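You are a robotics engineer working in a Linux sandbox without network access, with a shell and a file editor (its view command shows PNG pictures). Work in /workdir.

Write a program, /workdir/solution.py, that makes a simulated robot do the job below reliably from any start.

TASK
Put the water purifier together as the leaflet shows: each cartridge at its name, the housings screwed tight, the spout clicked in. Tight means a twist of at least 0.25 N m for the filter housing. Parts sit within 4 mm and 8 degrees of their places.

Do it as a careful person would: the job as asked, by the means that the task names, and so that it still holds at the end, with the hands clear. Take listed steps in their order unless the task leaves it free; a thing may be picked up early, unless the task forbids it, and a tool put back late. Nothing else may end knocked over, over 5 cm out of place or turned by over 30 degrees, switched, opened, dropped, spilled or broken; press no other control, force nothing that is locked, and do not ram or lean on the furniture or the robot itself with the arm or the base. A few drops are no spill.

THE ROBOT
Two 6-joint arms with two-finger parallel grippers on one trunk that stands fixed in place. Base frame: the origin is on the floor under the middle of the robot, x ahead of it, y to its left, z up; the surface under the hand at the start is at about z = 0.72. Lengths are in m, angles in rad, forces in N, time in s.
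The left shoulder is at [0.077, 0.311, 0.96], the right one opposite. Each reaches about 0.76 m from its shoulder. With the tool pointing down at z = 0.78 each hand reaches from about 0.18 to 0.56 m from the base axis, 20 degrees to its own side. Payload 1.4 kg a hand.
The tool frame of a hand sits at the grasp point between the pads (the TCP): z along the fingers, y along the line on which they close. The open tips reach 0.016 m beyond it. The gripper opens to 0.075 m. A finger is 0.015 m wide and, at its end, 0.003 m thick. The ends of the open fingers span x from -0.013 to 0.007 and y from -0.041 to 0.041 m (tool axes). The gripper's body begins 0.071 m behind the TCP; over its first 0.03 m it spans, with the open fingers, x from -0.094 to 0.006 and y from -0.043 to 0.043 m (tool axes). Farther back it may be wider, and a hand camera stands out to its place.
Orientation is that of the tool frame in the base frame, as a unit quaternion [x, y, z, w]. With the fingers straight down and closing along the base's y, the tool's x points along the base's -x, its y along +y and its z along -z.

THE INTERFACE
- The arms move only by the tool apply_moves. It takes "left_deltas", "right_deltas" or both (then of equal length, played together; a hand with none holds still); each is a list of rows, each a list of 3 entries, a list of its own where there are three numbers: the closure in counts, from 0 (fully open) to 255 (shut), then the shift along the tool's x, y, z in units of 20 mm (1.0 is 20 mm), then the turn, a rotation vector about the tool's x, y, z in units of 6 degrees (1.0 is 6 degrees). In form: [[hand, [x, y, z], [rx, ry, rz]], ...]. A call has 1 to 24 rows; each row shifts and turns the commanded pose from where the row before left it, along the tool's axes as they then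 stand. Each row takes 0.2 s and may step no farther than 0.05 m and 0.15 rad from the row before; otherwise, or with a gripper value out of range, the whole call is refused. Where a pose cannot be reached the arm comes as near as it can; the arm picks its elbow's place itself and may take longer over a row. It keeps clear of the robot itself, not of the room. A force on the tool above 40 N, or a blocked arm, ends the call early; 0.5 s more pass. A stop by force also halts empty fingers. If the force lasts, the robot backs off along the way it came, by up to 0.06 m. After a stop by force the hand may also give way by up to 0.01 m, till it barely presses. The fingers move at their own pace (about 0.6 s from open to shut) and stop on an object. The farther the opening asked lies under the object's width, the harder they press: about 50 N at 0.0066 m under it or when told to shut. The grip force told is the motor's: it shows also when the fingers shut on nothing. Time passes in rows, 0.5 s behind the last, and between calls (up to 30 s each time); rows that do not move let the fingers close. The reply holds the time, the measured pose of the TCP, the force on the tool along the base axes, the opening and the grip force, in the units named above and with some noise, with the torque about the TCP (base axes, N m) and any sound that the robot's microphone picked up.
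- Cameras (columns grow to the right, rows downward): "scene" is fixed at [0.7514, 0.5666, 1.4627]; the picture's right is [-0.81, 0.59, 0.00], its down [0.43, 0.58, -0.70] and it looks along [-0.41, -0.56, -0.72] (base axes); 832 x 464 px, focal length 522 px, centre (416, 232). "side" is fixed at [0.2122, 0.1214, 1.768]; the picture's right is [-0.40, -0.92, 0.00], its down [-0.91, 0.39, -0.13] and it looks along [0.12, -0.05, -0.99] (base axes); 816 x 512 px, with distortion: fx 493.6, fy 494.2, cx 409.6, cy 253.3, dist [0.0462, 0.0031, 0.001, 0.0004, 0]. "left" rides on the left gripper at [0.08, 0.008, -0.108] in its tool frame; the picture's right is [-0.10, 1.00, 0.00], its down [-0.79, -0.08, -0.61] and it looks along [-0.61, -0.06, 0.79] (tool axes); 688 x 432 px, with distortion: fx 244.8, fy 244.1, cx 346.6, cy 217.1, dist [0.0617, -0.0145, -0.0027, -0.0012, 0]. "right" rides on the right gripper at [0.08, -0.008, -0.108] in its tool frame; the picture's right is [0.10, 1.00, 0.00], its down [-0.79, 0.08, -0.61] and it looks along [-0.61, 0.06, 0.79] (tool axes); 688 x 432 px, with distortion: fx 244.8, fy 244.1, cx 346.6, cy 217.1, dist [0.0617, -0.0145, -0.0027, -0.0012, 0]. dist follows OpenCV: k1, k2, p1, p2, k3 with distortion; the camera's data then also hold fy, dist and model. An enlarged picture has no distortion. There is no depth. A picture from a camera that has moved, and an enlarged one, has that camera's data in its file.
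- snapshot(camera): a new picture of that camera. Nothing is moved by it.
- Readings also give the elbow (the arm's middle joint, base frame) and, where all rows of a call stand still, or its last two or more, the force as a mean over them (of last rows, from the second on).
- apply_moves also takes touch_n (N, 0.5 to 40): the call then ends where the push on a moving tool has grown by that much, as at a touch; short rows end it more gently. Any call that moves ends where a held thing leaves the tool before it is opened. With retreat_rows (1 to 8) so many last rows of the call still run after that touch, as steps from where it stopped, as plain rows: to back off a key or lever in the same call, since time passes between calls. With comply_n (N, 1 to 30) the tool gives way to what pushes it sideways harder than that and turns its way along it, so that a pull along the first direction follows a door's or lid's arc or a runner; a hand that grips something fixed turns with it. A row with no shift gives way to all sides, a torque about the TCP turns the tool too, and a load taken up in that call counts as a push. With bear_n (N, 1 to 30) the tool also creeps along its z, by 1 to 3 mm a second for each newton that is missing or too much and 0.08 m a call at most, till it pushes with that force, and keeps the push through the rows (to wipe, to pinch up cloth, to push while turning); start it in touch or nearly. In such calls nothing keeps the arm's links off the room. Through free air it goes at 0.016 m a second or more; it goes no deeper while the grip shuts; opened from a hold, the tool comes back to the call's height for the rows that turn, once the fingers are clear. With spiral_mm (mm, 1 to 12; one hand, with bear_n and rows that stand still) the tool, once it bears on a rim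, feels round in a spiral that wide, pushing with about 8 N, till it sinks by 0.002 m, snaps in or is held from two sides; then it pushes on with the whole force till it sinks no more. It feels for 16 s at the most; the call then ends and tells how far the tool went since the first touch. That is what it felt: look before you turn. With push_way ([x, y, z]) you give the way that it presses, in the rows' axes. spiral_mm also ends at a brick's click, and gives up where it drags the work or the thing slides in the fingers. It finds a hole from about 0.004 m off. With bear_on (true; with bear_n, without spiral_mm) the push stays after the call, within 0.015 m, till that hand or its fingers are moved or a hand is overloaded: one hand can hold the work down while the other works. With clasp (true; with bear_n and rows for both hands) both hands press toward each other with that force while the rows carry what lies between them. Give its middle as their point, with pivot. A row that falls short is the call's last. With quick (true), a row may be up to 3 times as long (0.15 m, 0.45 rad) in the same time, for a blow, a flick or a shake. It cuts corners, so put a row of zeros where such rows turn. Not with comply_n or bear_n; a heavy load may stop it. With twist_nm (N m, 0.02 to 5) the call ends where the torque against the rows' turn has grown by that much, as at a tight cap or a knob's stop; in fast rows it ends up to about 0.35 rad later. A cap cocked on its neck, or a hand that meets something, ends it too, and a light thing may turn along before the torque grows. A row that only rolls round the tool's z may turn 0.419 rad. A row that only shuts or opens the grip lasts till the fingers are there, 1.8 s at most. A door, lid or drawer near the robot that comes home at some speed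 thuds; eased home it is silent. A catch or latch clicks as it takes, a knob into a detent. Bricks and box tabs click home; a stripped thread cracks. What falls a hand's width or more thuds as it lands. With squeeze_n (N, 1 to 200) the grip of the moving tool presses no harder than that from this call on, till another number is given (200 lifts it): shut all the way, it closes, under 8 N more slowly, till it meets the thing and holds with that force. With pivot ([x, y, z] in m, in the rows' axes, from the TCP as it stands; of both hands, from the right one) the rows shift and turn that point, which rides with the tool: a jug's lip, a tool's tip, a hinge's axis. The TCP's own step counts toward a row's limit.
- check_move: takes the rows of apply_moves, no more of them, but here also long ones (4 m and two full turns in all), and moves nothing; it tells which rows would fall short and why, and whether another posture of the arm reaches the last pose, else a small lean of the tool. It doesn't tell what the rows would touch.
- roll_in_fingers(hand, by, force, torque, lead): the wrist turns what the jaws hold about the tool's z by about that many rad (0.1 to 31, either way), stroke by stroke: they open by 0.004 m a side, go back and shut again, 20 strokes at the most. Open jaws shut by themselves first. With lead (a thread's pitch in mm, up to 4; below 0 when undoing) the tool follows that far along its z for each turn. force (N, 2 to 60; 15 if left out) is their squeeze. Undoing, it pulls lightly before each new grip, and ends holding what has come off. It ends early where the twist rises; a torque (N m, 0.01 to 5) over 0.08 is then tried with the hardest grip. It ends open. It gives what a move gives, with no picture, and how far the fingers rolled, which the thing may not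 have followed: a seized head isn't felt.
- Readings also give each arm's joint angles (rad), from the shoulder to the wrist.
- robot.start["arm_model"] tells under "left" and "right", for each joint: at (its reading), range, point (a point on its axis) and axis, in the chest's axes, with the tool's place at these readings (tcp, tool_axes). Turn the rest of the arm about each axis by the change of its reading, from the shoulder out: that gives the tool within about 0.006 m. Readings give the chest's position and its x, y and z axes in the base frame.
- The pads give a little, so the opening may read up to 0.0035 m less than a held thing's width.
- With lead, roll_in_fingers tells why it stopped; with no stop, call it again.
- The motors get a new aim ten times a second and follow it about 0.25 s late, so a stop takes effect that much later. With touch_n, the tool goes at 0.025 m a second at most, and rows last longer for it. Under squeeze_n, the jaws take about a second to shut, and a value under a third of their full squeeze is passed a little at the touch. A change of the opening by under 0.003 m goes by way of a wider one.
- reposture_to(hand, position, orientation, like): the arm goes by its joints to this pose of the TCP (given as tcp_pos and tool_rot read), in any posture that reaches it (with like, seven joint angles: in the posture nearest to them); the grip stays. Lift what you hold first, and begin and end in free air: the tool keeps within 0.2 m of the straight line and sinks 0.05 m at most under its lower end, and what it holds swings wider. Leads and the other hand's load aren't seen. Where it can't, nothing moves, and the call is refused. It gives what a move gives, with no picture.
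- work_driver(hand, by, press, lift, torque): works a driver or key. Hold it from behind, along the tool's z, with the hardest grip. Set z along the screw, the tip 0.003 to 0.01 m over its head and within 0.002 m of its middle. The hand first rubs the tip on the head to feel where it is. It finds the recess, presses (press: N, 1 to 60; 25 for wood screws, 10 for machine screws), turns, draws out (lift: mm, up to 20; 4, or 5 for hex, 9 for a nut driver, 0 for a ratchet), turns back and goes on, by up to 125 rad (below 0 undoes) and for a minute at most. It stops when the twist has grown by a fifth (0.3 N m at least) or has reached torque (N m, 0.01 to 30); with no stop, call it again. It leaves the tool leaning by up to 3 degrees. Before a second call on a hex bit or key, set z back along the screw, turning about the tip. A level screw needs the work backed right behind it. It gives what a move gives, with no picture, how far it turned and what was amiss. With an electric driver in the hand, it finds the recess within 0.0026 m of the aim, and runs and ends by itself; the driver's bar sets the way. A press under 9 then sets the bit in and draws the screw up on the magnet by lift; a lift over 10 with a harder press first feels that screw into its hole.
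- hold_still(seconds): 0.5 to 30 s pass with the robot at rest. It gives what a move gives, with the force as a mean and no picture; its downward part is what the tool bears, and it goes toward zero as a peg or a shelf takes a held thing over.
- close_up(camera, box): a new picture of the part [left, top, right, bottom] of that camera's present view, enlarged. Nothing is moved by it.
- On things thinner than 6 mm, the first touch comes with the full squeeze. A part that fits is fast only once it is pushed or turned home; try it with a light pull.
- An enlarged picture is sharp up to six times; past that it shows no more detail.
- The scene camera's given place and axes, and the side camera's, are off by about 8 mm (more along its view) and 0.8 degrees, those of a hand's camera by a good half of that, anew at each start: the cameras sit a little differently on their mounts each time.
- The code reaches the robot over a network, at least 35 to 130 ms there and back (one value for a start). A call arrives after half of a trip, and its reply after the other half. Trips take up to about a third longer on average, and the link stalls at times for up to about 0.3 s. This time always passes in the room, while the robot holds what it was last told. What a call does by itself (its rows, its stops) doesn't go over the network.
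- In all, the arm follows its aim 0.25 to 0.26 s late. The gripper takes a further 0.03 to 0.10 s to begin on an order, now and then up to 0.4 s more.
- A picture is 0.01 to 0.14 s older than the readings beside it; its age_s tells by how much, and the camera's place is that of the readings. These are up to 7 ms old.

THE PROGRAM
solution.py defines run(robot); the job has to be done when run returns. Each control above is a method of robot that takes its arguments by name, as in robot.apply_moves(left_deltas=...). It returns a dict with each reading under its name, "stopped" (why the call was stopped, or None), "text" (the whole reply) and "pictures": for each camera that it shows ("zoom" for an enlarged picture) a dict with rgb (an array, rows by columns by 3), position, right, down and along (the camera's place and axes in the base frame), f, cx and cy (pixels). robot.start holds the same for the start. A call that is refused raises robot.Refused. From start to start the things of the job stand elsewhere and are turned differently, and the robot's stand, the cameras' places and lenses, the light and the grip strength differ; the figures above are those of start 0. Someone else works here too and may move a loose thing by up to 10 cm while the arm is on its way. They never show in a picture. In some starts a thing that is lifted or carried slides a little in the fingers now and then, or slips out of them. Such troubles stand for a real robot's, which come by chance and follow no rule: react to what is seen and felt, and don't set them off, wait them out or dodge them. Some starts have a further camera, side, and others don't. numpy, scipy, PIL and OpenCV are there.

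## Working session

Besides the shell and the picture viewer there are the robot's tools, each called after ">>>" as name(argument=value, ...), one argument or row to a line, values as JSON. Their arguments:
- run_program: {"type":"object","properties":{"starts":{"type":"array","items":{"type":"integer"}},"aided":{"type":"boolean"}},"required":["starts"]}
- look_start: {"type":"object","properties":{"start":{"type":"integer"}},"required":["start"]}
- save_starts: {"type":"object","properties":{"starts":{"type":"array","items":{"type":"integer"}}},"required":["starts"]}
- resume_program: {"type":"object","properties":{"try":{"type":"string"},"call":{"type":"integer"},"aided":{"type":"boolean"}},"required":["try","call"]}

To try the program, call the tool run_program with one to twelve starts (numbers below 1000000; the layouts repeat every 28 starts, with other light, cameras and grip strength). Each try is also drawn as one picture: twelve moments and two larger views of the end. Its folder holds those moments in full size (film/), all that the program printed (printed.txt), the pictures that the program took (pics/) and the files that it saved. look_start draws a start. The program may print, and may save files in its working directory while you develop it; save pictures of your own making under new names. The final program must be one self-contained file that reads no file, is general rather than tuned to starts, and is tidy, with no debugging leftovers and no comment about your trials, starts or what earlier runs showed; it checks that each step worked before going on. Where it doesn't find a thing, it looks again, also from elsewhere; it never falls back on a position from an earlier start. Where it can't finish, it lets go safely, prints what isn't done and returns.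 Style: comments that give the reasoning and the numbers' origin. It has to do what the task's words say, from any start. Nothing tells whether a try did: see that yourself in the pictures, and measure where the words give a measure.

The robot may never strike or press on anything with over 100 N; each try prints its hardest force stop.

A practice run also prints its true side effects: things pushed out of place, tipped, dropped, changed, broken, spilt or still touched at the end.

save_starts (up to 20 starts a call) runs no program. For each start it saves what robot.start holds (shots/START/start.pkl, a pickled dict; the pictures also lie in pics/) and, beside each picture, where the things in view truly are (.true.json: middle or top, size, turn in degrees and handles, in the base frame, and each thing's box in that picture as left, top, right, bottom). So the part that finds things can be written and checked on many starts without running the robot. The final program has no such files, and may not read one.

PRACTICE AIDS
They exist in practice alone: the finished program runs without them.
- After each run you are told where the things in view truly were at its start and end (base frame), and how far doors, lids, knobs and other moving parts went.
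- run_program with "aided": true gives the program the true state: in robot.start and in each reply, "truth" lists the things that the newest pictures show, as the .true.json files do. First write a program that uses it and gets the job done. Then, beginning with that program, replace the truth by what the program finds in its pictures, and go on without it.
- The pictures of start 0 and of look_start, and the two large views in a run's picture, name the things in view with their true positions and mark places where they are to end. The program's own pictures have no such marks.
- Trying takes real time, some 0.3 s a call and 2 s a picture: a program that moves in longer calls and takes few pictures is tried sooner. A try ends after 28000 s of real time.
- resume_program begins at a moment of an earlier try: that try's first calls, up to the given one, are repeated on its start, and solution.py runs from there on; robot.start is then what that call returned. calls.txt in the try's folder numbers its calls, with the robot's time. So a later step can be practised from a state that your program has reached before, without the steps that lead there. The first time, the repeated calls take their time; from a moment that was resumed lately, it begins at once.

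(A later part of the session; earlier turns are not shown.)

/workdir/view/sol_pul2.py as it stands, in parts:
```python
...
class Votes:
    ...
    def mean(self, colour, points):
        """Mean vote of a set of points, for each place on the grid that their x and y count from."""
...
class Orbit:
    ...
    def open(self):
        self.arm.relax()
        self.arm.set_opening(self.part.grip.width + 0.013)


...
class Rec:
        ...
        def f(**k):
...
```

```bash
cd /workdir; cat src/80_eyes.py src/82_hands.py
```

```text
# ---------------------------------------------------------------- seeing

class Eyes:
    """Keeps track of where the base and the parts are."""

    def __init__(self, link):
        self.link, self.chart = link, Map()
        self.arms = [Arm(link, name) for name in SIDE]
        self.lenses = {arm: View(arm, link.readings["pictures"][arm.name]) for arm in self.arms}
        self.base = Part("base", BASE)
        self.rings = [Part("seal ring", RING, RING_GRIP, "red", floors=TABLE + np.array([0.002, 0.016, BASE.top]))
                      for _ in range(3)]
        self.cartridges = [Part(name + " cartridge", CARTRIDGES[name], CARTRIDGE_GRIP, colour, (0, 90))
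                           for name, colour in (("sediment", "white"), ("carbon", "black"), ("mineral", "green"))]
        self.plugs = [Part("end plug", PLUG, PLUG_GRIP, "yellow", (0, 53, 117)) for _ in range(3)]
        self.housings = [Part("housing", HOUSING, HOUSING_GRIP, "blue", (0, 90.7)) for _ in range(3)]
        self.spout = Part("spout", STORED_SPOUT, SPOUT_GRIP, "chrome")
        self.parts = self.rings + self.cartridges + self.plugs + self.housings + [self.spout]
        self.fixtures, self.vacated, self.bare, self.tours = [], [], None, 0
        self.tried, self.shunned = [], []

    def tool(self, arm):
        return self.chart.tool(arm.side, arm.q)

    def where(self, part):
        if part.holder:
            return self.tool(part.holder) @ part.in_hand
        if part.mark:
            return part.mark.pose
        return None if part.seat is None else self.base.mark.pose @ part.seat

    def known(self, *but):
        """The things whose place is known, with their poses."""
        placed = [(part, self.where(part)) for part in [self.base] + self.parts if part not in but]
        return [(part, at) for part, at in placed if at is not None]

    def picture(self, arm, points=None):
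        """An enlarged picture that takes in these points of the room, or all but the lens's rim."""
        lens = self.lenses[arm]
        size, middle = lens.size * 0.884, lens.size * [0.5, 0.442]
        if points is not None:
            pixels = lens.pixels(carry(inverse(self.tool(arm) @ self.chart.on_hand(lens)), points))
            low, high = np.clip(pixels.min(0) - 12, 0, lens.size), np.clip(pixels.max(0) + 12, 0, lens.size)
            size = lens.size * np.clip(((high - low) / lens.size).max(), 0.22, 0.884)
            middle = np.clip((low + high) / 2, size / 2, lens.size - size / 2)
        box = [int(edge) for edge in (*(middle - size / 2), *(middle + size / 2))]
        view = View(arm, self.link.call("close_up", camera=arm.name, box=box)["pictures"]["zoom"])
        view.hide_hand(inverse(self.chart.on_hand(view)), 0.0015 if self.chart.fingers else 0.007)
        return view

    def screens(self, view, part, at):
        """What may hide a part that has this pose in the view's camera frame."""
        back, middle = inverse(self.chart.camera(view)), carry(at, part.shape.middle)
        found = []
        for where, solids, bore in (screen for other, there in self.known(part) for screen in other.shape.screens(back @ there)):
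            (radius, bottom, _), top = solids[0], solids[-1][2]
            centre = carry(where, Z * (bottom + top) / 2)
            wide = math.hypot(radius, (top - bottom) / 2) / length(centre) + (part.shape.reach + 0.02) / length(middle)
            if length(unit(centre) - unit(middle)) < 1.2 * wide:
                found.append((where, solids, bore))
        return found

    def sight(self, view, part, at, spread, slip=0.008, merit=lambda fit: fit.support):
        """Fit a part near the pose where it is expected in the camera frame, or return None."""
        shape, screens = part.shape, self.screens(view, part, at)
        pixel = shape.distance(inverse(at)[:3, 3]) / view.f

        def starts():
            yield view.vote(shape, at, 0.003, screens)
            slid = view.slide(shape, at, slip, screens)[0]
            # From coarse to fine, beginning at 4 mm, for when the part is also turned.
            rough = view.fit(shape, slid, spread, screens, np.geomspace(np.clip(0.004 / pixel, 4, 24), 4, 4))
            if rough:
                yield view.vote(shape, rough.pose, 0.002, screens)
            if not rough or best is None or best.support > 0.5:
                yield view.vote(shape, best.pose if best and best.support > 0.65 else slid, 0.006, screens)

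        best = None
        for start in starts():
            fit = view.fit(shape, start, spread, screens)
            if fit and fit.count >= 10 and (best is None or merit(fit) > merit(best)):
                best = fit
                if merit(fit) > shape.plain:
                    break
        return best if best and best.support > shape.plain - 0.2 else None

    def sight_mark(self, view, part, mark):
        at, spread = self.chart.expect(view, mark.pose, mark.spread + spread_of(0.03, 0.003))
        sighting = self.sight(view, part, at, spread, min(0.02, 2 * math.sqrt(spread[3, 3] + spread[4, 4])))
        note("observe", part.name, sighting and (round(sighting.support, 2), sighting.count), view=view,
             shape=part.shape, at=sighting.pose if sighting else at, screens=self.screens(view, part, at))
        return sighting

    def observe(self, view, part):
        """Add what the view shows of a thing that lies about; if it has moved, start it afresh."""
        mark = part.mark
        sighting = self.sight_mark(view, part, mark)
        if sighting is None:
            return False
        at, spread = self.chart.expect(view, mark.pose, mark.spread)
        surprise = sighting.weighed(at, spread)[0]
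        note("  surprise", round(surprise, 1), "shift", (sighting.pose[:3, 3] - at[:3, 3]) * 1e3)
        if surprise > 6:
            part.mark = resting(part.shape, mark.pose, 0.01)
        self.chart.add(view, part.mark, sighting)
        return True

    def observe_held(self, view, part):
        """One picture hardly tells a part's tilt from its distance, so the fit is weighed against the
        pose in which the pads took it, unless it has clearly slid or pivoted between them."""
        on_hand, pad = self.chart.on_hand(view), part.grip.pad
        into = both(on_hand[:3, :3].T) @ lever_effect(part.grasp[:3, 3] - pad)
        firm = into @ spread_of([0.012, 0.03, 0.02], [0.0018, 0.0015, 0.0018]) @ into.T
        loose = into @ spread_of([0.012, 0.15, 0.02], [0.005, 0.0015, 0.005]) @ into.T
        grasp, best = inverse(on_hand) @ part.grasp, None

        def merit(fit):
            return fit.support - min(0.15, 0.006 * fit.weighed(grasp, firm)[0] ** 2)

        pivoted = [pose(about_y(angle), pad) @ shifted(part.grasp, -pad) for angle in (0.12, -0.12, 0.25, -0.25)]
        for guess in [part.in_hand] + pivoted:
            fit = self.sight(view, part, inverse(on_hand) @ guess, 2 * firm, merit=merit)
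            if fit and (best is None or merit(fit) > merit(best)):
                best = fit
            if best and merit(best) > part.shape.plain - 0.15:
                break
        before = part.in_hand
        if best:
            surprise, at = best.weighed(grasp, firm)
            if surprise > 4:
                at = best.weighed(grasp, loose)[1]
                part.grasp = on_hand @ at
            part.in_hand = on_hand @ at
        note("held", part.name, best and (round(best.support, 2), best.count, round(surprise, 1),
             difference(part.in_hand, before) * 1e3), view=view,
             shape=part.shape, at=inverse(on_hand) @ part.in_hand, screens=self.screens(view, part, inverse(on_hand) @ part.in_hand))
        return best is not None

    def look(self, arm, points, things):
        """Take a picture of the points and bring these things up to date. Returns those seen."""
        view = self.picture(arm, points)
        seen = [part for part in things if part.holder and self.observe_held(view, part)]
        seen += [part for part in things if part.mark and self.observe(view, part)]
        if view.sightings:
            self.chart.solve()
        view.forget()
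        return seen


def resting(shape, at, doubt, floor_doubt=0.004):
    """A landmark for a thing that rests near this pose, the doubts (m) being how far off it may be."""
    if shape is BASE:
        return Landmark(upright(at[0, 3], at[1, 3], TABLE, heading(at[:3, 0])),
                        spread_of([0.0005, 0.0005, 0.2], [doubt, doubt, 0.0002]))
    if stands(at):
        return Landmark(at if shape is STORED_SPOUT else pose(swing(at[:3, 2], Z) @ at[:3, :3], at[:3, 3]),
                        spread_of([0.015, 0.015, 0.2], [doubt, doubt, floor_doubt]))
    return Landmark(at, spread_of(0.1, [doubt, doubt, floor_doubt]))


def stands(at):
    return bool(at[2, 2] > 0.996)


def widened(points, margin):
    return np.vstack([points + way * margin for way in np.vstack([np.eye(3), -np.eye(3)])])


def corners(shape, at, margin=0.0):
    """Points that span a shape."""
    balls = moved_balls(at, shape.balls())
    return widened(balls[:, :3], balls[:, 3:] + margin)
# ---------------------------------------------------------------- moving

def lookout(side, bearing, out, yaw):
    """A tool pose above everything on the table: bearing (degrees outwards) and distance from the
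    shoulder, and the hand's yaw. Far out the arm keeps this height only with the hand tilted."""
    swung = about_z(math.radians(bearing) * side)
    rot = swung @ about_y(-np.interp(out, [0.2, 0.3, 0.42], [0.05, 0.1, 0.26])) @ hand_axes(math.radians(yaw) * side)
    return pose(rot, shoulder(side) + swung @ [out, 0, 0.05])


PARKED = (25, 0.27, 0)
# Heights above which a hand clears the parts on the table, and a carried part the boards.
OVER_PARTS, OVER_BOARDS = TABLE + 0.16, TABLE + 0.065


class Hands(Eyes):
    """Takes the hands to things without touching others."""

    def obstacles(self, arm, *but, parked=False):
        """All that is in an arm's way; the other arm is where it is now, or where it parks."""
        blocks = self.fixtures + [one for part, at in self.known(*but) if part.holder is not arm
                                  for one in part.shape.blocks(at)]
        for other in self.arms:
            if other is not arm:
                q = self.chart.joints(other.side, lookout(other.side, *PARKED)) if parked else other.q
                centres, radii = arm_balls(other.side, q, WHOLE_HAND, self.chart)
                blocks += [block(pose(at=at), 0, 0, -radius, radius, radius) for at, radius in zip(centres, radii)]
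        return blocks

    def held_by(self, arm):
        return next((part for part in self.parts if part.holder is arm), None)

    def clearance(self, arm, q, on_tool, blocks):
        """Least gap for each of a stack of joint readings; the boards count as a floor."""
        centres, radii = arm_balls(arm.side, q, on_tool, self.chart)
        floor = np.full(len(radii), TABLE + 0.024)
        floor[:2 * len(FINGER_BALLS)] = floor[2 * len(FINGER_BALLS) + len(BODY_BALLS):] = TABLE
        least = np.minimum(gaps(centres, radii, blocks), centres[..., 2] - radii - floor).min(-1)
        # The robot keeps clear of itself by its motors' readings, not by where the hand truly is.
        return np.minimum(least, gaps(*arm_balls(arm.side, q, on_tool), TRUNK).min(-1))

    def travel(self, arm, goal, opening=None):
        """Go to a tool pose through free air: up, across, and down."""
        held = self.held_by(arm)
        on_tool = hand_balls(max(arm.opening, opening or 0))
        if held:
            on_tool = np.vstack([on_tool, moved_balls(held.in_hand, held.shape.balls())])
        clearance = functools.partial(self.clearance, arm, on_tool=on_tool, blocks=self.obstacles(arm))

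        def upwards(tool):
            balls = moved_balls(tool, on_tool)
            need = (OVER_BOARDS if held else OVER_PARTS) - (balls[:, 2] - balls[:, 3]).min()
            count = 1 + max(0, round(need / 0.03)) * (length((self.tool(arm) - goal)[:3, 3]) > 0.06)
            q = self.chart.joints(arm.side, shifted(tool, np.outer(np.arange(count) * 0.03, Z)))
            gap = clearance(q)
            free = (leeway(q) > 0.05) & (gap > min(gap[0], 0.015) - 0.003)
            return list(q[:1 + np.append(free[1:], False).argmin()])

        up, down = upwards(self.tool(arm)), upwards(goal)
        if leeway(down[0]) < 0:
            raise Trouble("a place is out of reach")
        way = up[1:] + find_way(clearance, up[-1], down[-1]) + down[-2::-1]
        note("travel", arm.name, len(up), len(way), len(down), goal[:3, 3])
        if opening is not None:
            arm.ask_opening(opening)
        arm.follow(way)

    def park(self, arm):
        goal = lookout(arm.side, *PARKED)
        if length((self.tool(arm) - goal)[:3, 3]) > 0.06:
            self.travel(arm, goal)

    def make_room(self, arm):
        for other in self.arms:
            if other is not arm:
                self.park(other)

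    def glide(self, arm, goals, pace=0.012, **options):
        """Go to a tool pose, or through a stack of them, along straight lines."""
        tools = [self.tool(arm)]
        for goal in np.reshape(goals, (-1, 4, 4)):
            start, step = tools[-1], difference(goal, tools[-1])
            count = 1 + int(max(length(step[3:]) / 0.02, length(step[:3]) / 0.12))
            tools += [nudged(start, step * (k + 1) / count) for k in range(count)]
        path = self.chart.joints(arm.side, np.array(tools[1:]))
        if leeway(path).min() < min(-0.1, leeway(arm.q)) or (path < LOW).any() or (path > HIGH).any():
            raise Trouble("a place is out of reach")
        arm.follow(list(path), pace, **options)

    def settle(self, arm, goal, point, way, tolerance, tries=12):
        """Bring a point of the tool exactly to where the goal pose has it."""
        step = difference(goal, self.tool(arm))
        if length(carry(goal, point) - carry(self.tool(arm), point)) > 0.008 or length(step[:3]) > 0.05:
            self.glide(arm, goal, 0.006)
        before = carry(self.tool(arm), point) - carry(goal, point)
        calls = len(self.link.robot.log)
        arm.settle(self.chart.joints(arm.side, goal), point, way, tolerance, tries)
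        note("settle", before * 1e3, "->", (carry(self.tool(arm), point) - carry(goal, point)) * 1e3,
             np.degrees(difference(self.tool(arm), goal)[:3]), len(self.link.robot.log) - calls)

    def over(self, part, place, height=0.0):
        """The tool pose that has the held part on the axis of this pose, and this high above it."""
        now = self.where(part)
        return pose(swing(now[:3, 2], place[:3, 2]) @ now[:3, :3], place[:3, 3] + Z * height) @ inverse(part.in_hand)
```

```bash
cd /workdir; cat src/70_parts.py src/86_plan.py src/87_carry.py src/90_job.py
```

```text
# ---------------------------------------------------------------- the parts and how they are held

TIP_CORNERS = np.array([[0.006, 0, 0.0155], [-0.0023, 0, 0.0156], [-0.0122, 0, 0.0069]])
SPINS = pose(about_z(np.radians(np.arange(0, 360, 10))))


class Grip:
    """Holds are poses of the tool in the part's frame: a height on its axis that lies at the point
    pad between the fingers, and a lean about the line on which they close.

    A lean of 10 to 25 degrees lets the camera see the foot of the part best. Leaning the other
    way, or so far that the place under the foot leaves the picture, a hold cannot fit the part.
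    """

    def __init__(self, width, squeeze, stand_off, places, leans, spins=(0,), by_tips=False):
        self.width, self.squeeze, self.stand_off, self.pad = width, squeeze, stand_off, places[0][1]
        holds, leaning, costs = [], [], []
        for (height, pad, cost), lean, spin in itertools.product(places, np.radians(leans), np.radians(spins)):
            rot = hand_axes(spin, lean)
            lowest = ((TIP_CORNERS - pad) @ rot[2]).min() if by_tips else 0
            hold = pose(rot, Z * (height - lowest) - rot @ pad)
            # The gripper's body begins 0.071 m behind the TCP.
            if by_tips or carry(inverse(hold), circle(width / 2, 0, 1)[0])[:, 2].min() > -0.062:
                holds.append(hold)
                leaning.append(lean)
                costs.append(cost)
        self.holds, self.leans, self.costs = np.array(holds), np.array(leaning), np.array(costs)
        # The camera sits at x = 0.08, z = -0.108 in the tool frame and sees slopes x / z of up to 0.04.
        under = carry(inverse(self.holds), circle(max(width / 2, 0.02), -0.02, 1)[0])
        slopes = ((under[..., 0] - 0.08) / (under[..., 2] + 0.108)).max(1)
        costs = 2 * np.maximum(0.15 - self.leans, 0) + 2.5 * np.maximum(self.leans - 0.42, 0) + 8 * np.maximum(slopes + 0.03, 0)
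        self.fitting_costs = np.where((self.leans >= 0) & (self.leans < 1.1) & (slopes < 0.04), costs, np.inf)


LEANS = [-135, -120, -105, -90, -75, -60, -45, -30, -15, 0, 10, 20, 30, 40, 50, 60, 75, 90, 105, 120, 135]
# Points between the pads, in the middle of their width, from deep in the hand to near the tips.
DEEP, MIDDLE, SHALLOW, TIP = np.array([[-0.004, 0, -0.001], [-0.003, 0, 0.004], [0, 0, 0.009], [0.001, 0, 0.012]])
RING_GRIP = Grip(0.055, 45, 0.03, [(-0.001, TIP, 0), (0.0015, TIP, 0.5)], [0, 10, 20, 30, 40], by_tips=True)
PLUG_GRIP = Grip(0.015, 20, 0.035, [(0.0185, SHALLOW, 0)], LEANS[5:-5], by_tips=True)
CARTRIDGE_GRIP = Grip(0.0346, 25, 0.055, [(0.07, MIDDLE, 0), (0.05, MIDDLE, 0.1), (0.05, SHALLOW, 0.4)], LEANS[1:-1])
HOUSING_GRIP = Grip(0.0512, 30, 0.065, [(0.108, DEEP, 0), (0.075, DEEP, 0.15), (0.066, SHALLOW, 0.4)], LEANS)
SPOUT_GRIP = Grip(0.008, 50, 0.075, [(0.152, DEEP, 0)], [0, 10, 20, 25, 30, 40, 50], [-90, 90])
# From the arch's side, the spout's own tail hides its foot unless the hand leans by 20 degrees.
SPOUT_GRIP.fitting_costs[(SPOUT_GRIP.holds[:, 1, 0] < 0) & (SPOUT_GRIP.leans < 0.3)] = np.inf


class Part:
    """A part lies about (mark), has been fitted (seat, a pose on the base), or is in a hand (holder,
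    hold): it came from origin, the pads took it in the pose grasp, and it was last seen at in_hand.

    tilts are those of its axis (degrees) at which it can rest, floors the heights it may rest on.
    """

    def __init__(self, name, shape, grip=None, colour=None, tilts=(0,), floors=(TABLE + 0.004,)):
        self.name, self.shape, self.grip, self.colour, self.tilts, self.floors = name, shape, grip, colour, tilts, floors
        self.mark = self.holder = self.hold = self.in_hand = self.grasp = self.origin = self.seat = None
        self.turns = self.trim = 0.0

    def stances(self, yaws):
        """Its poses at rest around the origin, with this many headings of a tilted axis."""
        return [self.shape.stance(math.radians(tilt), yaw, floor) for tilt in self.tilts for floor in self.floors
                for yaw in np.arange(yaws if tilt % 180 else 1) * 2 * math.pi / yaws]

    def rivals(self, at):
        """The poses that colour alone cannot tell from this one."""
        middle = carry(at, self.shape.middle)
        if isinstance(self.shape, Spout):
            return list(about_axis(at[:3, 3], at, np.radians(np.arange(0, 360, 15))))
        if self.shape is PLUG:
            return [shifted(stance, middle * [1, 1, 0]) for stance in self.stances(12)]
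        if self.shape is RING and middle[2] > TABLE + 0.024:
            # On a neck it may be wedged (by up to 8 degrees) or hang from the rim (16).
            return [upright(*middle[:2], TABLE + BASE.top)] + [
                shifted(RING.stance(tilt, yaw, TABLE + BASE.top), middle * [1, 1, 0])
                for tilt in np.radians([8, 16]) for yaw in np.arange(8) * math.pi / 4]
        if abs(at[2, 2]) > 0.5:
            return [at]
        turns = np.add.outer([0, math.pi] if self.shape is HOUSING else [0], [-0.13, 0, 0.13]).ravel()
        return list(about_axis(middle, at, turns))


def ease(q, gap):
    """Cost of a posture from its room to the joint limits and to other things (m), a bent wrist, and
    an arm that is stretched out or across the chest, where it is hard to move by a millimetre."""
    room = leeway(q)
    costs = (0.03 / np.maximum(room - 0.04, 1e-3) + 0.004 / (np.abs(gap) + 0.002)
             + 0.25 * (q[..., 4] - math.pi / 2) ** 2 + 0.03 * q[..., 5] ** 2
             + 2 * np.maximum(1.1 - q[..., 2], 0) ** 2 + 3 * np.maximum(q[..., 0] - 0.9, 0) ** 2)
    return np.where((room > 0.07) & (gap > 0), costs, np.inf)


# ---------------------------------------------------------------- planning

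# One carry: the part is taken with the tool at take (in the part's frame), counts from then on as
# turned, is held by its grip's hold of that number, and goes to the pose place with the tool at put.
Carry = collections.namedtuple("Carry", "cost part arm take turned hold place put to_goal")
END_OVER_END = pose(about_x(math.pi), Z * 0.1)
LIFT, SET_DOWN_COST = 0.04, 1.2


class Planner(Survey):
    """Chooses arm and hold, and a place to set a part down where one hold cannot do it all."""

    # How far (m) the fingers may brush what is next to a part.
    brush = 0.0

    def around(self, arm, part, at):
        """The obstacles of a hand that holds the part at this pose. What the part stands in or on
        is no wider than the part, so it is not in the fingers' way."""
        return [(frame, sizes) for frame, sizes in self.obstacles(arm, part, parked=True)
                if sizes[0] or length((frame - at)[:2, 3]) > 0.008]

    def strain(self, arm, part, at, tools, shifts=(0,), spare=0.008):
        """For a stack of tool poses at a part, the cost of going through these shifts of them with
        the fingers this much wider than the part."""
        on_tool, blocks = hand_balls(part.grip.width + spare), self.around(arm, part, at)
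        costs = np.zeros(len(tools))
        for by in shifts:
            alive = np.flatnonzero(np.isfinite(costs))
            if len(alive):
                q = self.chart.joints(arm.side, shifted(tools, by)[alive])
                # Postures near one in which an attempt has failed cost more, so that the next one differs.
                shun = sum(np.exp(-((q - old) ** 2).sum(1) / 0.15) for other, old in self.shunned if other is arm)
                costs[alive] = np.maximum(costs[alive], shun + ease(q, self.clearance(arm, q, on_tool, blocks) + self.brush))
        return costs

    def approaches(self, arm, part, at, tools):
        """The open hand comes and goes along its fingers or upright: the cost and the shift of the better way."""
        ways = np.array([-tools[:, :3, 2], np.tile(Z, (len(tools), 1))]) * part.grip.stand_off
        costs = np.array([self.strain(arm, part, at, tools, (way, way / 2)) for way in ways])
        return costs.min(0), ways[(costs[1] < costs[0] - 0.1).astype(int), np.arange(len(tools))]

    def table(self, part, at, spins, shifts, spare=0.008):
        """For each arm, hold and spin of the part about its axis: the cost of holding it there and
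        after these shifts, and the cost of getting there. Also the tool poses."""
        tools = at @ spins @ part.grip.holds[:, None]
        holding, coming = np.full((2, 2, *tools.shape[:2]), np.inf)
        for k, arm in enumerate(self.arms):
            alive = (leeway(backward(arm.side, tools)) > 0) & (tools[..., 2, 2] < 0.1) & (abs(tools[..., 2, 1]) < 0.7)
            holding[k, alive] = self.strain(arm, part, at, tools[alive], shifts, spare)
            alive = np.isfinite(holding[k])
            coming[k, alive] = self.approaches(arm, part, at, tools[alive])[0]
        return holding, coming, tools

    def options(self, part, at, rise=LIFT):
        """For each arm and hold, the cost and the tool pose of the best way to have the part at this
        pose and to take it straight up by rise."""
        *costs, tools = self.table(part, at, SPINS[:1] if part is self.spout else SPINS, (0, Z * rise, Z * rise / 2))
        # Fingers that close on a slant roll a lying part away.
        costs = np.maximum(*costs) + 3 * tools[..., 2, 1] ** 2
        return costs.min(2) + part.grip.costs, tools[np.arange(len(tools)), costs.argmin(2)]

    def spots(self, room, count):
        """Places on the table that are flat and free within this radius, spread over the work space."""
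        grid = Grid(0.004)
        free = self.bare.copy()
        for x, y, radius in self.vacated:
            free = np.maximum(free, radius - np.hypot(grid.x - x, grid.y - y))
        flat = (free > room) & (grid.x > 0.22) & (grid.x < 0.6) & (abs(grid.y) < 0.45)
        if not flat.any():
            return []
        points = np.column_stack([grid.x[flat], grid.y[flat], np.full(flat.sum(), TABLE + 0.01)])
        blocks = self.fixtures + TRUNK + [one for part, at in self.known() if not part.holder
                                          for one in part.shape.blocks(at)]
        gap = gaps(points, np.zeros(len(points)), blocks, 0.1) - room
        merit = np.minimum(free[flat] - room, 0.02) + 0.3 * gap - 0.06 * np.hypot(points[:, 0] - 0.33, points[:, 1])
        merit[gap < 0.005] = -np.inf
        chosen = []
        while len(chosen) < count and merit.max() > -np.inf:
            chosen.append(points[merit.argmax()] * [1, 1, 0])
            merit[np.hypot(*(points - chosen[-1])[:, :2].T) < 0.06] = -np.inf
        return chosen

    def rests(self, part, lying):
        """Poses in which the part could be set down, each with its options."""
        if part is self.spout or lying and len(part.tilts) == 1:
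            return []
        if lying:
            poses = [shifted(part.shape.stance(math.radians(part.tilts[1]), yaw, TABLE), spot)
                     for spot in self.spots(max(0.6 * part.shape.reach, 0.025), 4) for yaw in np.arange(8) * math.pi / 4]
        else:
            poses = [upright(x, y, TABLE) for x, y, _ in self.spots(part.shape.radius + 0.008, 12)]
        return [(at, *self.options(part, at)) for at in poses]

    def starts(self, part):
        """The ways to take a part: its frame's turn, and for each arm and hold the cost and the tool's pose."""
        if part.holder:
            costs = np.full((2, len(part.grip.holds)), np.inf)
            costs[self.arms.index(part.holder), part.hold] = 0
            return [(np.eye(4), costs, np.array([part.grip.holds] * 2))]
        found = []
        for turned in (np.eye(4), END_OVER_END)[:1 + (part in self.cartridges)]:
            costs, tools = self.options(part, part.mark.pose @ turned)
            found.append((turned, costs, inverse(part.mark.pose) @ tools))
        return found

    def easiest(self, parts, goals, rise):
        kind = parts[0]
        starts = [(part, *start) for part in parts for start in self.starts(part) if np.isfinite(start[1]).any()]
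        # An end is a pose, for each arm and hold the cost from there on and the tool's pose, and whether it is a goal.
        final = []
        for extra, goal in goals:
            costs, tools = self.options(kind, goal, rise)
            final.append((goal, costs + kind.grip.fitting_costs + extra, tools, True))
        best, rests, ends = None, [], final
        for lying, good in ((None, 2.4), (False, 7), (True, 0)):
            if lying is not None:
                rests += self.rests(kind, lying) if starts else []
                for _ in range(3):
                    onward = np.min([costs for _, costs, _, _ in ends], 0) if goals else None
                    ends = final + [(at, costs + SET_DOWN_COST + ((costs + onward).min() if goals else 0), tools, False)
                                    for at, costs, tools in rests]
            for (part, turned, taking, takes), (place, putting, puts, to_goal) in itertools.product(starts, ends):
                total = taking + putting
                arm, hold = np.unravel_index(total.argmin(), total.shape)
                if total[arm, hold] < (best.cost if best else np.inf):
                    best = Carry(total[arm, hold], part, self.arms[arm], takes[arm, hold], turned, hold,
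                                 place, puts[arm, hold], to_goal)
            if best and best.cost < good:
                break
        return best

    def plan(self, parts, goals=(), rise=LIFT):
        """The first carry of the easiest way to get one of these like parts to one of the goals, which
        are pairs of an extra cost and a pose; with no goals, to any place of rest."""
        for self.brush in (0, 0.004, 0.008):
            best = self.easiest(parts, goals, rise)
            if best:
                note("PLAN", best.part.name, best.cost, best.arm.name, math.degrees(best.part.grip.leans[best.hold]),
                     best.to_goal, best.place[:3, 3], best.place[2, 2], self.brush)
                return best
        raise Trouble(f"no hand can take the {parts[0].name} to its place")


# ---------------------------------------------------------------- carrying

def about_place(at, radius, *heights):
    """Points around the axis of a pose."""
    return carry(at, np.vstack([circle(radius, height, 1)[0] for height in heights]))


class Porter(Planner):
    """Picks parts up, brings them to their places and sets them down."""

    def go_to_work(self, arm, tool, opening=None):
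        self.tried = [(arm, self.chart.joints(arm.side, tool))]
        self.make_room(arm)
        self.travel(arm, tool, opening)
        arm.resync()

    def come_near(self, arm, part, tool, spare=0.016):
        """Bring the open hand to its stand-off from a tool pose at the part; returns the shift."""
        at = self.where(part)
        way = self.approaches(arm, part, at, tool[None])[1][0]
        if self.strain(arm, part, at, tool[None], (0, way / 2), spare + 0.004)[0] == np.inf:
            spare = 0.009
        self.go_to_work(arm, shifted(tool, way), part.grip.width + spare)
        return way

    def close_in(self, arm, tool, way):
        self.glide(arm, shifted(tool, unit(way) * 0.012))
        self.glide(arm, tool, 0.004)
        # Few tries: the hand may be touching something, and the fingers make up for what is left.
        self.settle(arm, tool, np.zeros(3), unit(way), 0.001, 5)

    def grips(self, arm, part):
        """The pads give, so the opening reads up to 0.0035 m less than the width."""
        return abs(arm.opening - part.grip.width + 0.001) < 0.0035

    def close_on(self, arm, part, squeeze):
        """Returns whether the fingers have the part; if not, they open again."""
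        arm.set_opening(0, squeeze)
        note("gripped", part.name, arm.opening, arm.reading("finger_force"))
        if self.grips(arm, part):
            return True
        # Too wide, they have met a flange or a board under the place; too narrow, they were above it.
        part.trim = np.clip(part.trim + math.copysign(0.0015, arm.opening - part.grip.width), -0.003, 0.003)
        arm.set_opening(min(max(arm.opening, part.grip.width) + 0.012, FULL_OPENING))
        return False

    def inspect(self, arm, part):
        """Look at a loose part from close by. Returns whether it lies as was thought."""
        before = part.mark.pose
        rivals, axis = part.rivals(before), 1 if part is self.spout else 2
        view = self.picture(arm, np.vstack([corners(part.shape, at, 0.03) for at in [before] + rivals[::4]]))
        rivals = [at for at in rivals if at[:3, axis] @ before[:3, axis] < 0.95]
        if rivals:
            share, mark, _ = self.examine([view], part, rivals)
            if share > max(part.shape.plain - 0.1, self.examine([view], part, [before])[0] + 0.08):
                part.mark = mark
        seen = self.observe(view, part)
        view.forget()
        if not seen:
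            part.mark = None
            raise Trouble(f"the {part.name} is not where it was")
        self.chart.solve()
        return length(self.offset(part, before)) < 0.012 and length((part.mark.pose - before)[:3, axis]) < 0.2

    def offset(self, part, place):
        return (self.where(part) - place)[:3, 3]

    def lift(self, arm, part, least=0.0):
        """Take the held part straight up, off whatever it stands in or over."""
        at = self.where(part)
        tops = [where[2, 3] + other.shape.height for other, where in self.known(part, self.base)
                if length(self.offset(part, where)[:2]) < 0.015]
        rise = max(least, max(tops + [TABLE + BASE.peg_top]) + 0.01 - at[2, 3] if stands(at) else 0)
        if rise > 0:
            self.glide(arm, shifted(self.tool(arm), Z * rise))

    def pick(self, plan):
        """Grasp a part as planned and lift it, unless it lies otherwise or the fingers miss it."""
        arm, part = plan.arm, plan.part
        way = self.come_near(arm, part, part.mark.pose @ plan.take)
        if not self.inspect(arm, part):
            return
        at = part.mark.pose
        self.close_in(arm, shifted(at @ plan.take, Z * part.trim), way)
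        if not self.close_on(arm, part, part.grip.squeeze):
            self.shunned += self.tried
            part.mark = resting(part.shape, at, 0.005)
            self.back_off(arm, part)
            return
        in_hand = inverse(self.tool(arm)) @ at @ plan.turned
        # The pads have pushed the part to the middle, and turned all but the thin ring square to them.
        pinch = Z * carry(part.grip.holds[plan.hold], part.grip.pad)[2]
        square = np.eye(3) if part.shape is RING else swing(in_hand[:3, 2], unit(in_hand[:3, 2] * [1, 0, 1]))
        part.in_hand = pose(square @ in_hand[:3, :3], carry(in_hand, pinch) * [1, 0, 1]) @ pose(at=-pinch)
        part.holder, part.hold, part.origin, part.grasp, part.mark = arm, plan.hold, at, part.in_hand, None
        if part is self.spout:
            part.shape = SPOUT_FOOT
        elif stands(at) and part.shape is not RING:
            self.vacated.append((*at[:2, 3], part.shape.radius + 0.012))
        self.lift(arm, part, LIFT)

    def let_go(self, arm, part, at):
        """Open the hand and take it away from a part that rests at this pose."""
        arm.set_opening(part.grip.width + 0.011)
        if part is self.spout:
            part.shape = STORED_SPOUT if at is part.origin else SPOUT
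        part.holder, part.mark = None, resting(part.shape, at, 0.003)
        self.back_off(arm, part)

    def back_off(self, arm, part):
        tool = self.tool(arm)
        self.glide(arm, shifted(tool, self.approaches(arm, part, self.where(part), tool[None])[1][0]), 0.01)

    def set_down(self, arm, part, place, put):
        self.go_to_work(arm, shifted(put, Z * LIFT))
        self.look(arm, corners(part.shape, self.where(part), 0.02), [part])
        self.glide(arm, self.over(part, place, 0.016), 0.008)
        # A board may lie under it: the soft joints make up for its 0.008 m.
        self.glide(arm, self.over(part, place, -0.003), 0.003)
        note("set down", part.name, (self.where(part) - place)[:3, 3] * 1e3, np.array(arm.reading("wrist_force")))
        arm.relax()
        self.let_go(arm, part, self.where(part))

    def base_moved(self, arm):
        """Check on the base: from where the hand is, and if it does not show there, from above."""
        before, views = self.base.mark.pose, []
        seen = self.look(arm, None, [self.base])
        while not seen and len(views) < 2:
            views.append(self.peer(about_place(before, 0.2, 0), views))
            seen = self.find_base(views[-1:])
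        for view in views:
            view.forget()
        if not seen:
            raise Trouble("the base is not where it was")
        step = difference(self.base.mark.pose, before)
        return length(step[3:]) > 0.015 or length(step[:3]) > 0.1

    def check_held(self, arm, part):
        top = min(part.shape.height, 0.1)
        for margin in (0.012, 0.035):
            if self.look(arm, about_place(self.where(part), part.shape.radius + margin, -margin, top + margin), [part]):
                return
        raise Trouble(f"the {part.name} has slipped in the fingers")

    def fetch(self, parts, seats, rise):
        """Get one of these like parts into a hand, by rise over one of the seats, which are pairs of
        an extra cost and a pose on the base. Returns the arm and the part."""
        for _ in range(10):
            held = [part for part in parts if part.holder]
            goals = [(extra, self.base.mark.pose @ seat) for extra, seat in seats]
            plan = self.plan(held or parts, goals, rise)
            arm, part, hover = plan.arm, plan.part, shifted(plan.put, Z * rise)
            if not held:
                self.pick(plan)
            if part.holder and not plan.to_goal:
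                self.set_down(arm, part, plan.place, plan.put)
            elif part.holder:
                self.go_to_work(arm, hover)
                if not self.base_moved(arm):
                    if length((self.tool(arm) - hover)[:3, 3]) > 0.025:
                        self.go_to_work(arm, hover)
                    self.check_held(arm, part)
                    return arm, part
        raise Trouble(f"the {parts[0].name} does not get to its place")


# ---------------------------------------------------------------- the job

class Job(Turner):
    def steps(self):
        """The leaflet's steps; within each, the neck that is hardest to reach comes first."""
        def reach(neck):
            return min(length(carry(self.base.mark.pose, [*BASE.necks[neck], 0]) - shoulder(side)) for side in SIDE.values())

        necks = sorted(range(3), key=reach, reverse=True) if self.base.mark else range(3)
        steps = []
        for height, put in ((RING_SEAT, self.put_ring), (CARTRIDGE_SEAT, self.put_cartridge),
                            (PLUG_SEAT, self.put_plug), (THREAD_START, self.put_housing)):
            for neck in necks:
                # The labels read sediment, carbon, mineral, towards the socket.
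                parts = {RING_SEAT: self.rings, CARTRIDGE_SEAT: self.cartridges[neck:neck + 1],
                         PLUG_SEAT: self.plugs, THREAD_START: self.housings}[height]
                seat = upright(*BASE.necks[neck], height)
                steps.append((f"fit the {parts[0].name} at neck {neck + 1}", self.install, parts, seat, put))
                if parts is self.housings:
                    steps.append((f"tighten the housing at neck {neck + 1}", self.tighten, seat))
        seat = upright(*BASE.socket, SPOUT_SEAT)
        return steps + [("click the spout in", self.install, [self.spout], seat, self.put_spout),
                        ("turn the spout to the front", self.swivel, seat)]

    def free_hands(self):
        """Set down what the hands still hold, and open them. The spout cannot stand, so it is kept."""
        for arm in self.arms:
            part = self.held_by(arm)
            if part and not self.grips(arm, part):
                part.holder = None
            elif part:
                self.lift(arm, part)
                if part is not self.spout:
                    plan = self.plan([part])
                    self.set_down(arm, part, plan.place, plan.put)
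            if not self.held_by(arm) and arm.closure == 255:
                arm.relax()
                arm.set_opening(arm.opening + 0.013)

    def persist(self, step, *arguments):
        """Do a step; after a mishap, free the hands, take stock if need be, and try it another way."""
        self.tried, self.shunned = [], []
        for attempt in range(5):
            try:
                if attempt:
                    self.free_hands()
                    if (self.missing() or attempt > 1) and not self.spout.holder:
                        self.survey()
                return step(*arguments)
            except Trouble as trouble:
                print(f"Mishap: {trouble}.")
                note("TROUBLE", str(trouble))
                self.shunned += self.tried
        raise Trouble("five attempts have failed")

    def put_spout_back(self):
        arm, part = self.spout.holder, self.spout
        if arm:
            self.travel(arm, part.origin @ pose(at=Z * LIFT) @ inverse(part.in_hand))
            self.push(arm, part, part.origin, 0.001)
            self.let_go(arm, part, part.origin)

    def leave(self):
        for step in (self.free_hands, self.put_spout_back, *(functools.partial(self.park, arm) for arm in self.arms)):
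            try:
                step()
            except Trouble as trouble:
                print(f"While clearing away: {trouble}.")

    def work(self):
        to_do = self.steps()
        try:
            self.persist(self.survey)
            to_do = self.steps()
            while to_do:
                note("=====", to_do[0][0], self.link.readings["time_s"])
                self.persist(*to_do[0][1:])
                to_do.pop(0)
        except Trouble as trouble:
            print(f"Giving up: {trouble}.")
        self.leave()
        print("Not done: " + "; ".join(step[0] for step in to_do) + "." if to_do else "The purifier is put together.")


def run(robot):
    Job(Link(robot)).work()
```

```bash
cd /workdir; ls runs | grep 029; grep -h RESULT runs/029_start9/notes.txt 2>/dev/null | cut -c1-190 | head -24; ls runs/029_start9 | head; grep -n "peg_top\|socket_top\|neck_top" src/20_shapes.py | head
```

```text
029_start0
029_start1
029_start10
029_start2
029_start3
029_start5
029_start8
029_start9
86 RESULT 1 0 False got 6.759 seen [-3.3  0.4 -6.9] true [-3.6  4.   0. ] aligned [0.3 0.9 1.8] aside [0. 0. 0.] sight [ 0.  -0.5 -1. ] calls 27
97 RESULT 1 1 True got 12.42 seen [ -0.4  -1.7 -16.5] true [-1.1  7.1  0. ] aligned [0.5 0.1 4.1] aside [ 0.6 -3.5 -4.8] sight [ 0.  -0.5 -1. ] calls 38
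118 RESULT 0 0 False got 6.879 seen [-4.  -0.7 -6.2] true [-4.3  2.6  0. ] aligned [-0.3 -0.1  2.9] aside [0. 0. 0.] sight [ 0.1 -0.5 -1. ] calls 20
132 RESULT 0 1 True got 12.79 seen [  0.2  -1.3 -16.2] true [-0.6  7.3  0. ] aligned [-0.3  0.3  3.4] aside [ 3.6 -2.2 -4.4] sight [ 0.  -0.5 -1. ] calls 34
151 RESULT 3 0 True got 13.71 seen [  0.2  -1.4 -13.2] true [-0.6  5.6  0. ] aligned [ 0.3 -0.1 13.3] aside [0. 0. 0.] sight [ 0.1 -0.5 -1. ] calls 18
165 RESULT 1 0 False got 6.625 seen [-3.   0.7 -5.4] true [-3.2  3.6  0. ] aligned [-0.1  0.3  3.9] aside [0. 0. 0.] sight [ 0.  -0.5 -1. ] calls 13
179 RESULT 1 1 True got 13.03 seen [ -0.3  -1.5 -16.4] true [-0.6  7.5  0. ] aligned [ 0.2 -0.1  4.4] aside [ 0.8 -3.2 -3.8] sight [ 0.  -0.6 -1. ] calls 27
188 RESULT 0 0 False got 6.7 seen [-1.2  0.8 -6.1] true [-1.5  4.1  0. ] aligned [-0.2  0.4  4.4] aside [0. 0. 0.] sight [ 0.1 -0.5 -1. ] calls 8
204 RESULT 0 1 False got 3.757 seen [-1.6 -3.9 -7.2] true [-2.   0.1  0. ] aligned [-0.2 -0.1  1.5] aside [ 1.3 -3.4 -4.3] sight [ 0.1 -0.5 -1. ] calls 24
212 RESULT 0 2 True got 12.93 seen [  0.3  -1.6 -18.3] true [-0.7  8.3  0. ] aligned [0.2 0.5 3.9] aside [ 2.6 -3.4 -6.3] sight [ 0.1 -0.5 -1. ] calls 32
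237 RESULT 3 0 False got 7.459 seen [-3.4  0.3 -7.1] true [-3.7  4.1  0. ] aligned [-0.   1.4 13.9] aside [0. 0. 0.] sight [ 0.  -0.5 -1. ] calls 24
252 RESULT 3 1 True got 13.44 seen [  0.2  -1.4 -17.6] true [-0.9  8.1  0. ] aligned [ 0.2 -0.3 14.5] aside [ 3.1 -3.4 -5. ] sight [ 0.1 -0.5 -1. ] calls 39
275 RESULT 1 0 False got 6.751 seen [-2.6  0.4 -6.4] true [-2.9  3.9  0. ] aligned [-0.3  0.   4.9] aside [0. 0. 0.] sight [ 0.  -0.5 -1. ] calls 22
286 RESULT 1 1 True got 15.89 seen [ -0.2  -1.6 -18.5] true [-0.8  8.6  0. ] aligned [ 0.3 -0.   1.8] aside [ 0.1 -3.5 -4.5] sight [ 0.  -0.5 -1. ] calls 33
308 RESULT 0 0 False got 6.209 seen [-2.6 -0.2 -6.6] true [-3.   3.3  0. ] aligned [0.2 0.5 2.4] aside [0. 0. 0.] sight [ 0.1 -0.5 -1. ] calls 21
317 RESULT 0 1 False got 2.013 seen [ 3.6 -2.  -5.2] true [3.3 0.8 0. ] aligned [0.1 0.4 2.6] aside [ 2.5 -2.8 -4.6] sight [ 0.1 -0.6 -1. ] calls 30
326 RESULT 0 2 True got 15.59 seen [ -0.   -1.5 -19. ] true [-1.1  9.   0. ] aligned [0.3 0.1 2.3] aside [ 0.4 -3.3 -5. ] sight [ 0.1 -0.6 -1. ] calls 39
352 RESULT 3 0 True got 13.68 seen [  0.4  -1.6 -12.9] true [-0.5  5.6  0. ] aligned [ 0.   0.  13.1] aside [0. 0. 0.] sight [ 0.1 -0.6 -1. ] calls 25
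367 RESULT 1 0 False got 6.694 seen [-2.8  0.1 -5.3] true [-3.  3.  0.] aligned [ 0.  -0.5  2.1] aside [0. 0. 0.] sight [ 0.  -0.5 -1. ] calls 14
381 RESULT 1 1 True got 14.12 seen [ -0.3  -1.6 -17.2] true [-1.   8.1  0. ] aligned [ 0.1 -0.3  4.7] aside [ 0.7 -2.7 -3.7] sight [ 0.  -0.6 -1. ] calls 28
403 RESULT 0 0 False got 7.395 seen [-2.8 -0.3 -6.7] true [-3.3  3.3  0. ] aligned [0.1 0.6 1.8] aside [0. 0. 0.] sight [ 0.1 -0.5 -1. ] calls 21
415 RESULT 0 1 True got 13.44 seen [  0.1  -1.6 -17.5] true [-1.  8.  0.] aligned [0.  0.3 5. ] aside [ 2.7 -2.8 -4.7] sight [ 0.1 -0.5 -1. ] calls 33
447 RESULT 3 0 False got 7.479 seen [-4.   0.5 -5.4] true [-4.4  3.4  0. ] aligned [-0.5  0.8 13.2] aside [0. 0. 0.] sight [ 0.1 -0.5 -1. ] calls 31
470 RESULT 3 1 True got 14.37 seen [ -0.1  -1.2 -16.7] true [-1.1  7.8  0. ] aligned [ 0.   0.2 14. ] aside [ 3.7 -2.8 -3.8] sight [ 0.1 -0.5 -1. ] calls 54
calls.txt
film
film.png
fit_0018.jpg
fit_0020.jpg
fit_0022.jpg
fit_0024.jpg
fit_0027.jpg
fit_0046.jpg
fit_0049.jpg
238:    neck_radius, neck_bore, neck_chamfer, neck_top, neck_floor = 0.02352, 0.01935, 0.001, 0.044, 0.0311
239:    peg_radius, peg_top = 0.005, 0.05
240:    socket, socket_radius, socket_bore, socket_top = (0.1219, 0.032), 0.0095, 0.00607, 0.0499
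249:        posts = [(centre, self.neck_radius, self.neck_top) for centre in self.necks]
250:        posts.append((self.socket, self.socket_radius, self.socket_top))
261:        points, tangents, out = circle(self.neck_bore + self.neck_chamfer, self.neck_top, spacing)
265:        parts = [(circle(self.neck_radius, self.neck_top, spacing), -lighter, ALL),
269:            wall, peg = [(self.neck_radius, 0, self.neck_top)], [(self.peg_radius + 0.0005, 0, self.peg_top)]
274:                      for edge in flanks(eye, self.peg_radius, self.neck_floor + 0.003, self.peg_top - 0.003, spacing)]
276:                      for edge in flanks(eye, self.neck_radius, self.top + 0.003, self.neck_top - 0.001, spacing)]
```

```bash
cd /workdir; cat > tools/pk.py <<'E'
import re,glob,numpy as np
for d in sorted(glob.glob('runs/029_start*')):
    R=[]
    for l in open(d+'/notes.txt'):
        if ' RESULT ' not in l: continue
        t=l.split(); ok=t[4]=='True'
        v=[np.array(x.split(),float) for x in re.findall(r'\[([^\]]*)\]',l)]
        seen,true,al,aside,sight=v
        h=sight[:2]/np.linalg.norm(sight[:2]); n=np.array([-h[1],h[0]])
        R.append((int(t[2]),int(t[3]),ok,float(t[6]),seen[:2]@h,seen[:2]@n,seen[2],np.linalg.norm(sight[:2]),aside[:2]@h+al[:2]@h,aside[:2]@n+al[:2]@n,*h))
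    R=np.array(R,float)
    if not len(R): continue
    ok=R[:,2]>0; f=R[:,1]==0
    print(d[5:], 'first %d/%d'%((ok&f).sum(),f.sum()),'h',R[0,-2:].round(1),'slope %.2f'%R[:,7].mean(),'| in: along %.1f±%.1f across %.1f±%.1f'%(R[ok,4].mean(),R[ok,4].std(),R[ok,5].mean(),R[ok,5].std()),
      '| blocked z',np.round(np.percentile(R[~ok,6],[10,50,90]),1) if (~ok).any() else None)
    print('    blocked first (along,across,z):',' '.join('(%.1f %.1f %.1f)'%tuple(r[4:7]) for r in R[~ok&f][:6]))
    print('    retry aims:',' '.join('(%.1f %.1f %s)'%(r[8],r[9],'+' if r[2] else '-') for r in R[~f][:12]))
E
python3 tools/pk.py
```

```text
029_start0 first 5/13 h [0.6 0.8] slope 0.55 | in: along 0.3±0.7 across 0.2±0.2 | blocked z [-3.2 -2.6 -2.5]
    blocked first (along,across,z): (-3.2 1.9 -2.5) (-4.3 4.8 -2.8) (-3.0 3.7 -2.5) (-3.5 4.1 -2.5) (-2.4 2.3 -2.6) (-1.4 2.4 -2.7)
    retry aims: (3.3 -1.1 -) (3.2 -0.6 -) (1.0 -0.3 +) (4.9 -3.0 -) (3.5 -3.1 +) (3.1 -3.8 +) (4.5 -3.0 +) (3.4 -1.3 +) (3.0 -2.3 -) (2.1 -0.7 +) (4.7 -3.0 +) (3.4 -2.0 -)
029_start1 first 18/24 h [0.4 0.9] slope 0.54 | in: along 0.5±0.4 across 0.2±0.2 | blocked z [-1.5 -1.2 -0.9]
    blocked first (along,across,z): (-2.0 3.2 -0.9) (-1.4 2.7 -1.5) (-3.0 3.3 -0.9) (-1.3 2.3 -1.4) (-0.8 3.1 -1.1) (-0.9 2.5 -1.5)
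    retry aims: (2.0 -3.0 +) (1.8 -2.3 +) (2.4 -2.6 +) (1.9 -1.9 +) (1.6 -2.4 +)
029_start10 first 0/1 h [1.  0.2] slope 0.51 | in: along nan±nan across nan±nan | blocked z [-4.8 -4.8 -4.8]
    blocked first (along,across,z): (-7.7 4.5 -4.8)
    retry aims: 
029_start2 first 17/22 h [ 0.2 -1. ] slope 0.51 | in: along -0.6±0.3 across 0.2±0.2 | blocked z [-1.5 -1.4 -1.2]
    blocked first (along,across,z): (-2.5 -1.5 -1.4) (-0.0 -2.2 -1.5) (-0.1 -2.7 -1.3) (-0.5 -3.3 -1.1) (0.4 -2.1 -1.4)
    retry aims: (2.1 0.6 -) (1.8 0.5 -) (1.4 0.5 +) (1.1 2.2 +) (0.7 1.8 +) (1.3 2.5 +) (0.7 2.1 +)
029_start3 first 16/22 h [ 0.4 -0.9] slope 0.54 | in: along -1.2±0.2 across -0.0±0.2 | blocked z [-0.8 -0.4 -0.2]
    blocked first (along,across,z): (-3.2 -2.0 -0.3) (-0.8 -3.3 -0.3) (-3.5 -5.1 -0.1) (-2.6 -2.1 -0.5) (-2.7 -2.5 -0.4) (-3.1 -3.2 -0.3)
    retry aims: (2.5 1.8 +) (1.0 3.0 +) (2.6 3.9 -) (8.1 4.9 -) (3.6 2.8 -) (2.1 1.8 -) (2.2 3.5 +) (2.0 2.0 -) (1.9 2.4 -) (1.4 3.0 +) (3.4 1.9 -) (2.7 3.7 -)
029_start5 first 25/29 h [0.6 0.8] slope 0.56 | in: along -0.5±0.1 across -0.0±0.2 | blocked z [-1.9 -1.3 -1.2]
    blocked first (along,across,z): (-0.9 2.8 -1.2) (-0.5 2.0 -1.2) (3.8 -2.5 -2.0) (3.1 -3.0 -1.8)
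    retry aims: (1.6 -2.5 +) (1.3 -1.4 +) (-2.1 3.0 +) (-1.6 3.1 -) (-2.7 3.1 +)
029_start8 first 21/24 h [ 0.9 -0.4] slope 0.56 | in: along -0.3±1.3 across 0.3±0.5 | blocked z [-3.8 -3.2 -2.9]
    blocked first (along,across,z): (-4.4 -0.7 -3.2) (-3.7 -0.7 -3.2) (-3.5 -0.9 -4.2)
    retry aims: (5.3 0.4 +) (4.0 0.5 -) (2.2 -0.1 +) (4.7 1.0 -) (2.9 0.3 +)
029_start9 first 2/16 h [ 0. -1.] slope 0.52 | in: along 1.5±0.2 across -0.2±0.2 | blocked z [-7.  -6.4 -5.4]
    blocked first (along,across,z): (-0.4 -3.3 -6.9) (-0.1 -4.1 -6.2) (-0.7 -3.0 -5.4) (-1.0 -1.0 -6.1) (-0.3 -3.4 -7.1) (-0.4 -2.6 -6.4)
    retry aims: (3.4 1.1 +) (1.9 3.3 +) (3.3 1.0 +) (3.6 0.4 -) (3.4 2.2 +) (4.3 2.5 +) (3.5 0.4 +) (2.8 2.2 -) (3.3 0.2 +) (3.0 0.8 +) (3.0 2.2 +) (3.3 3.1 +)/workdir/tools/pk.py:14: RuntimeWarning: Mean of empty slice.
  print(d[5:], 'first %d/%d'%((ok&f).sum(),f.sum()),'h',R[0,-2:].round(1),'slope %.2f'%R[:,7].mean(),'| in: along %.1f±%.1f across %.1f±%.1f'%(R[ok,4].mean(),R[ok,4].std(),R[ok,5].mean(),R[ok,5].std()),
numpy/_core/_methods.py:144: RuntimeWarning: invalid value encountered in scalar divide
  ret = ret.dtype.type(ret / rcount)
numpy/_core/_methods.py:222: RuntimeWarning: Degrees of freedom <= 0 for slice
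  ret = _var(a, axis=axis, dtype=dtype, out=out, ddof=ddof,
numpy/_core/_methods.py:180: RuntimeWarning: invalid value encountered in divide
  arrmean = um.true_divide(arrmean, div, out=arrmean,
numpy/_core/_methods.py:214: RuntimeWarning: invalid value encountered in scalar divide
  ret = ret.dtype.type(ret / rcount)
```

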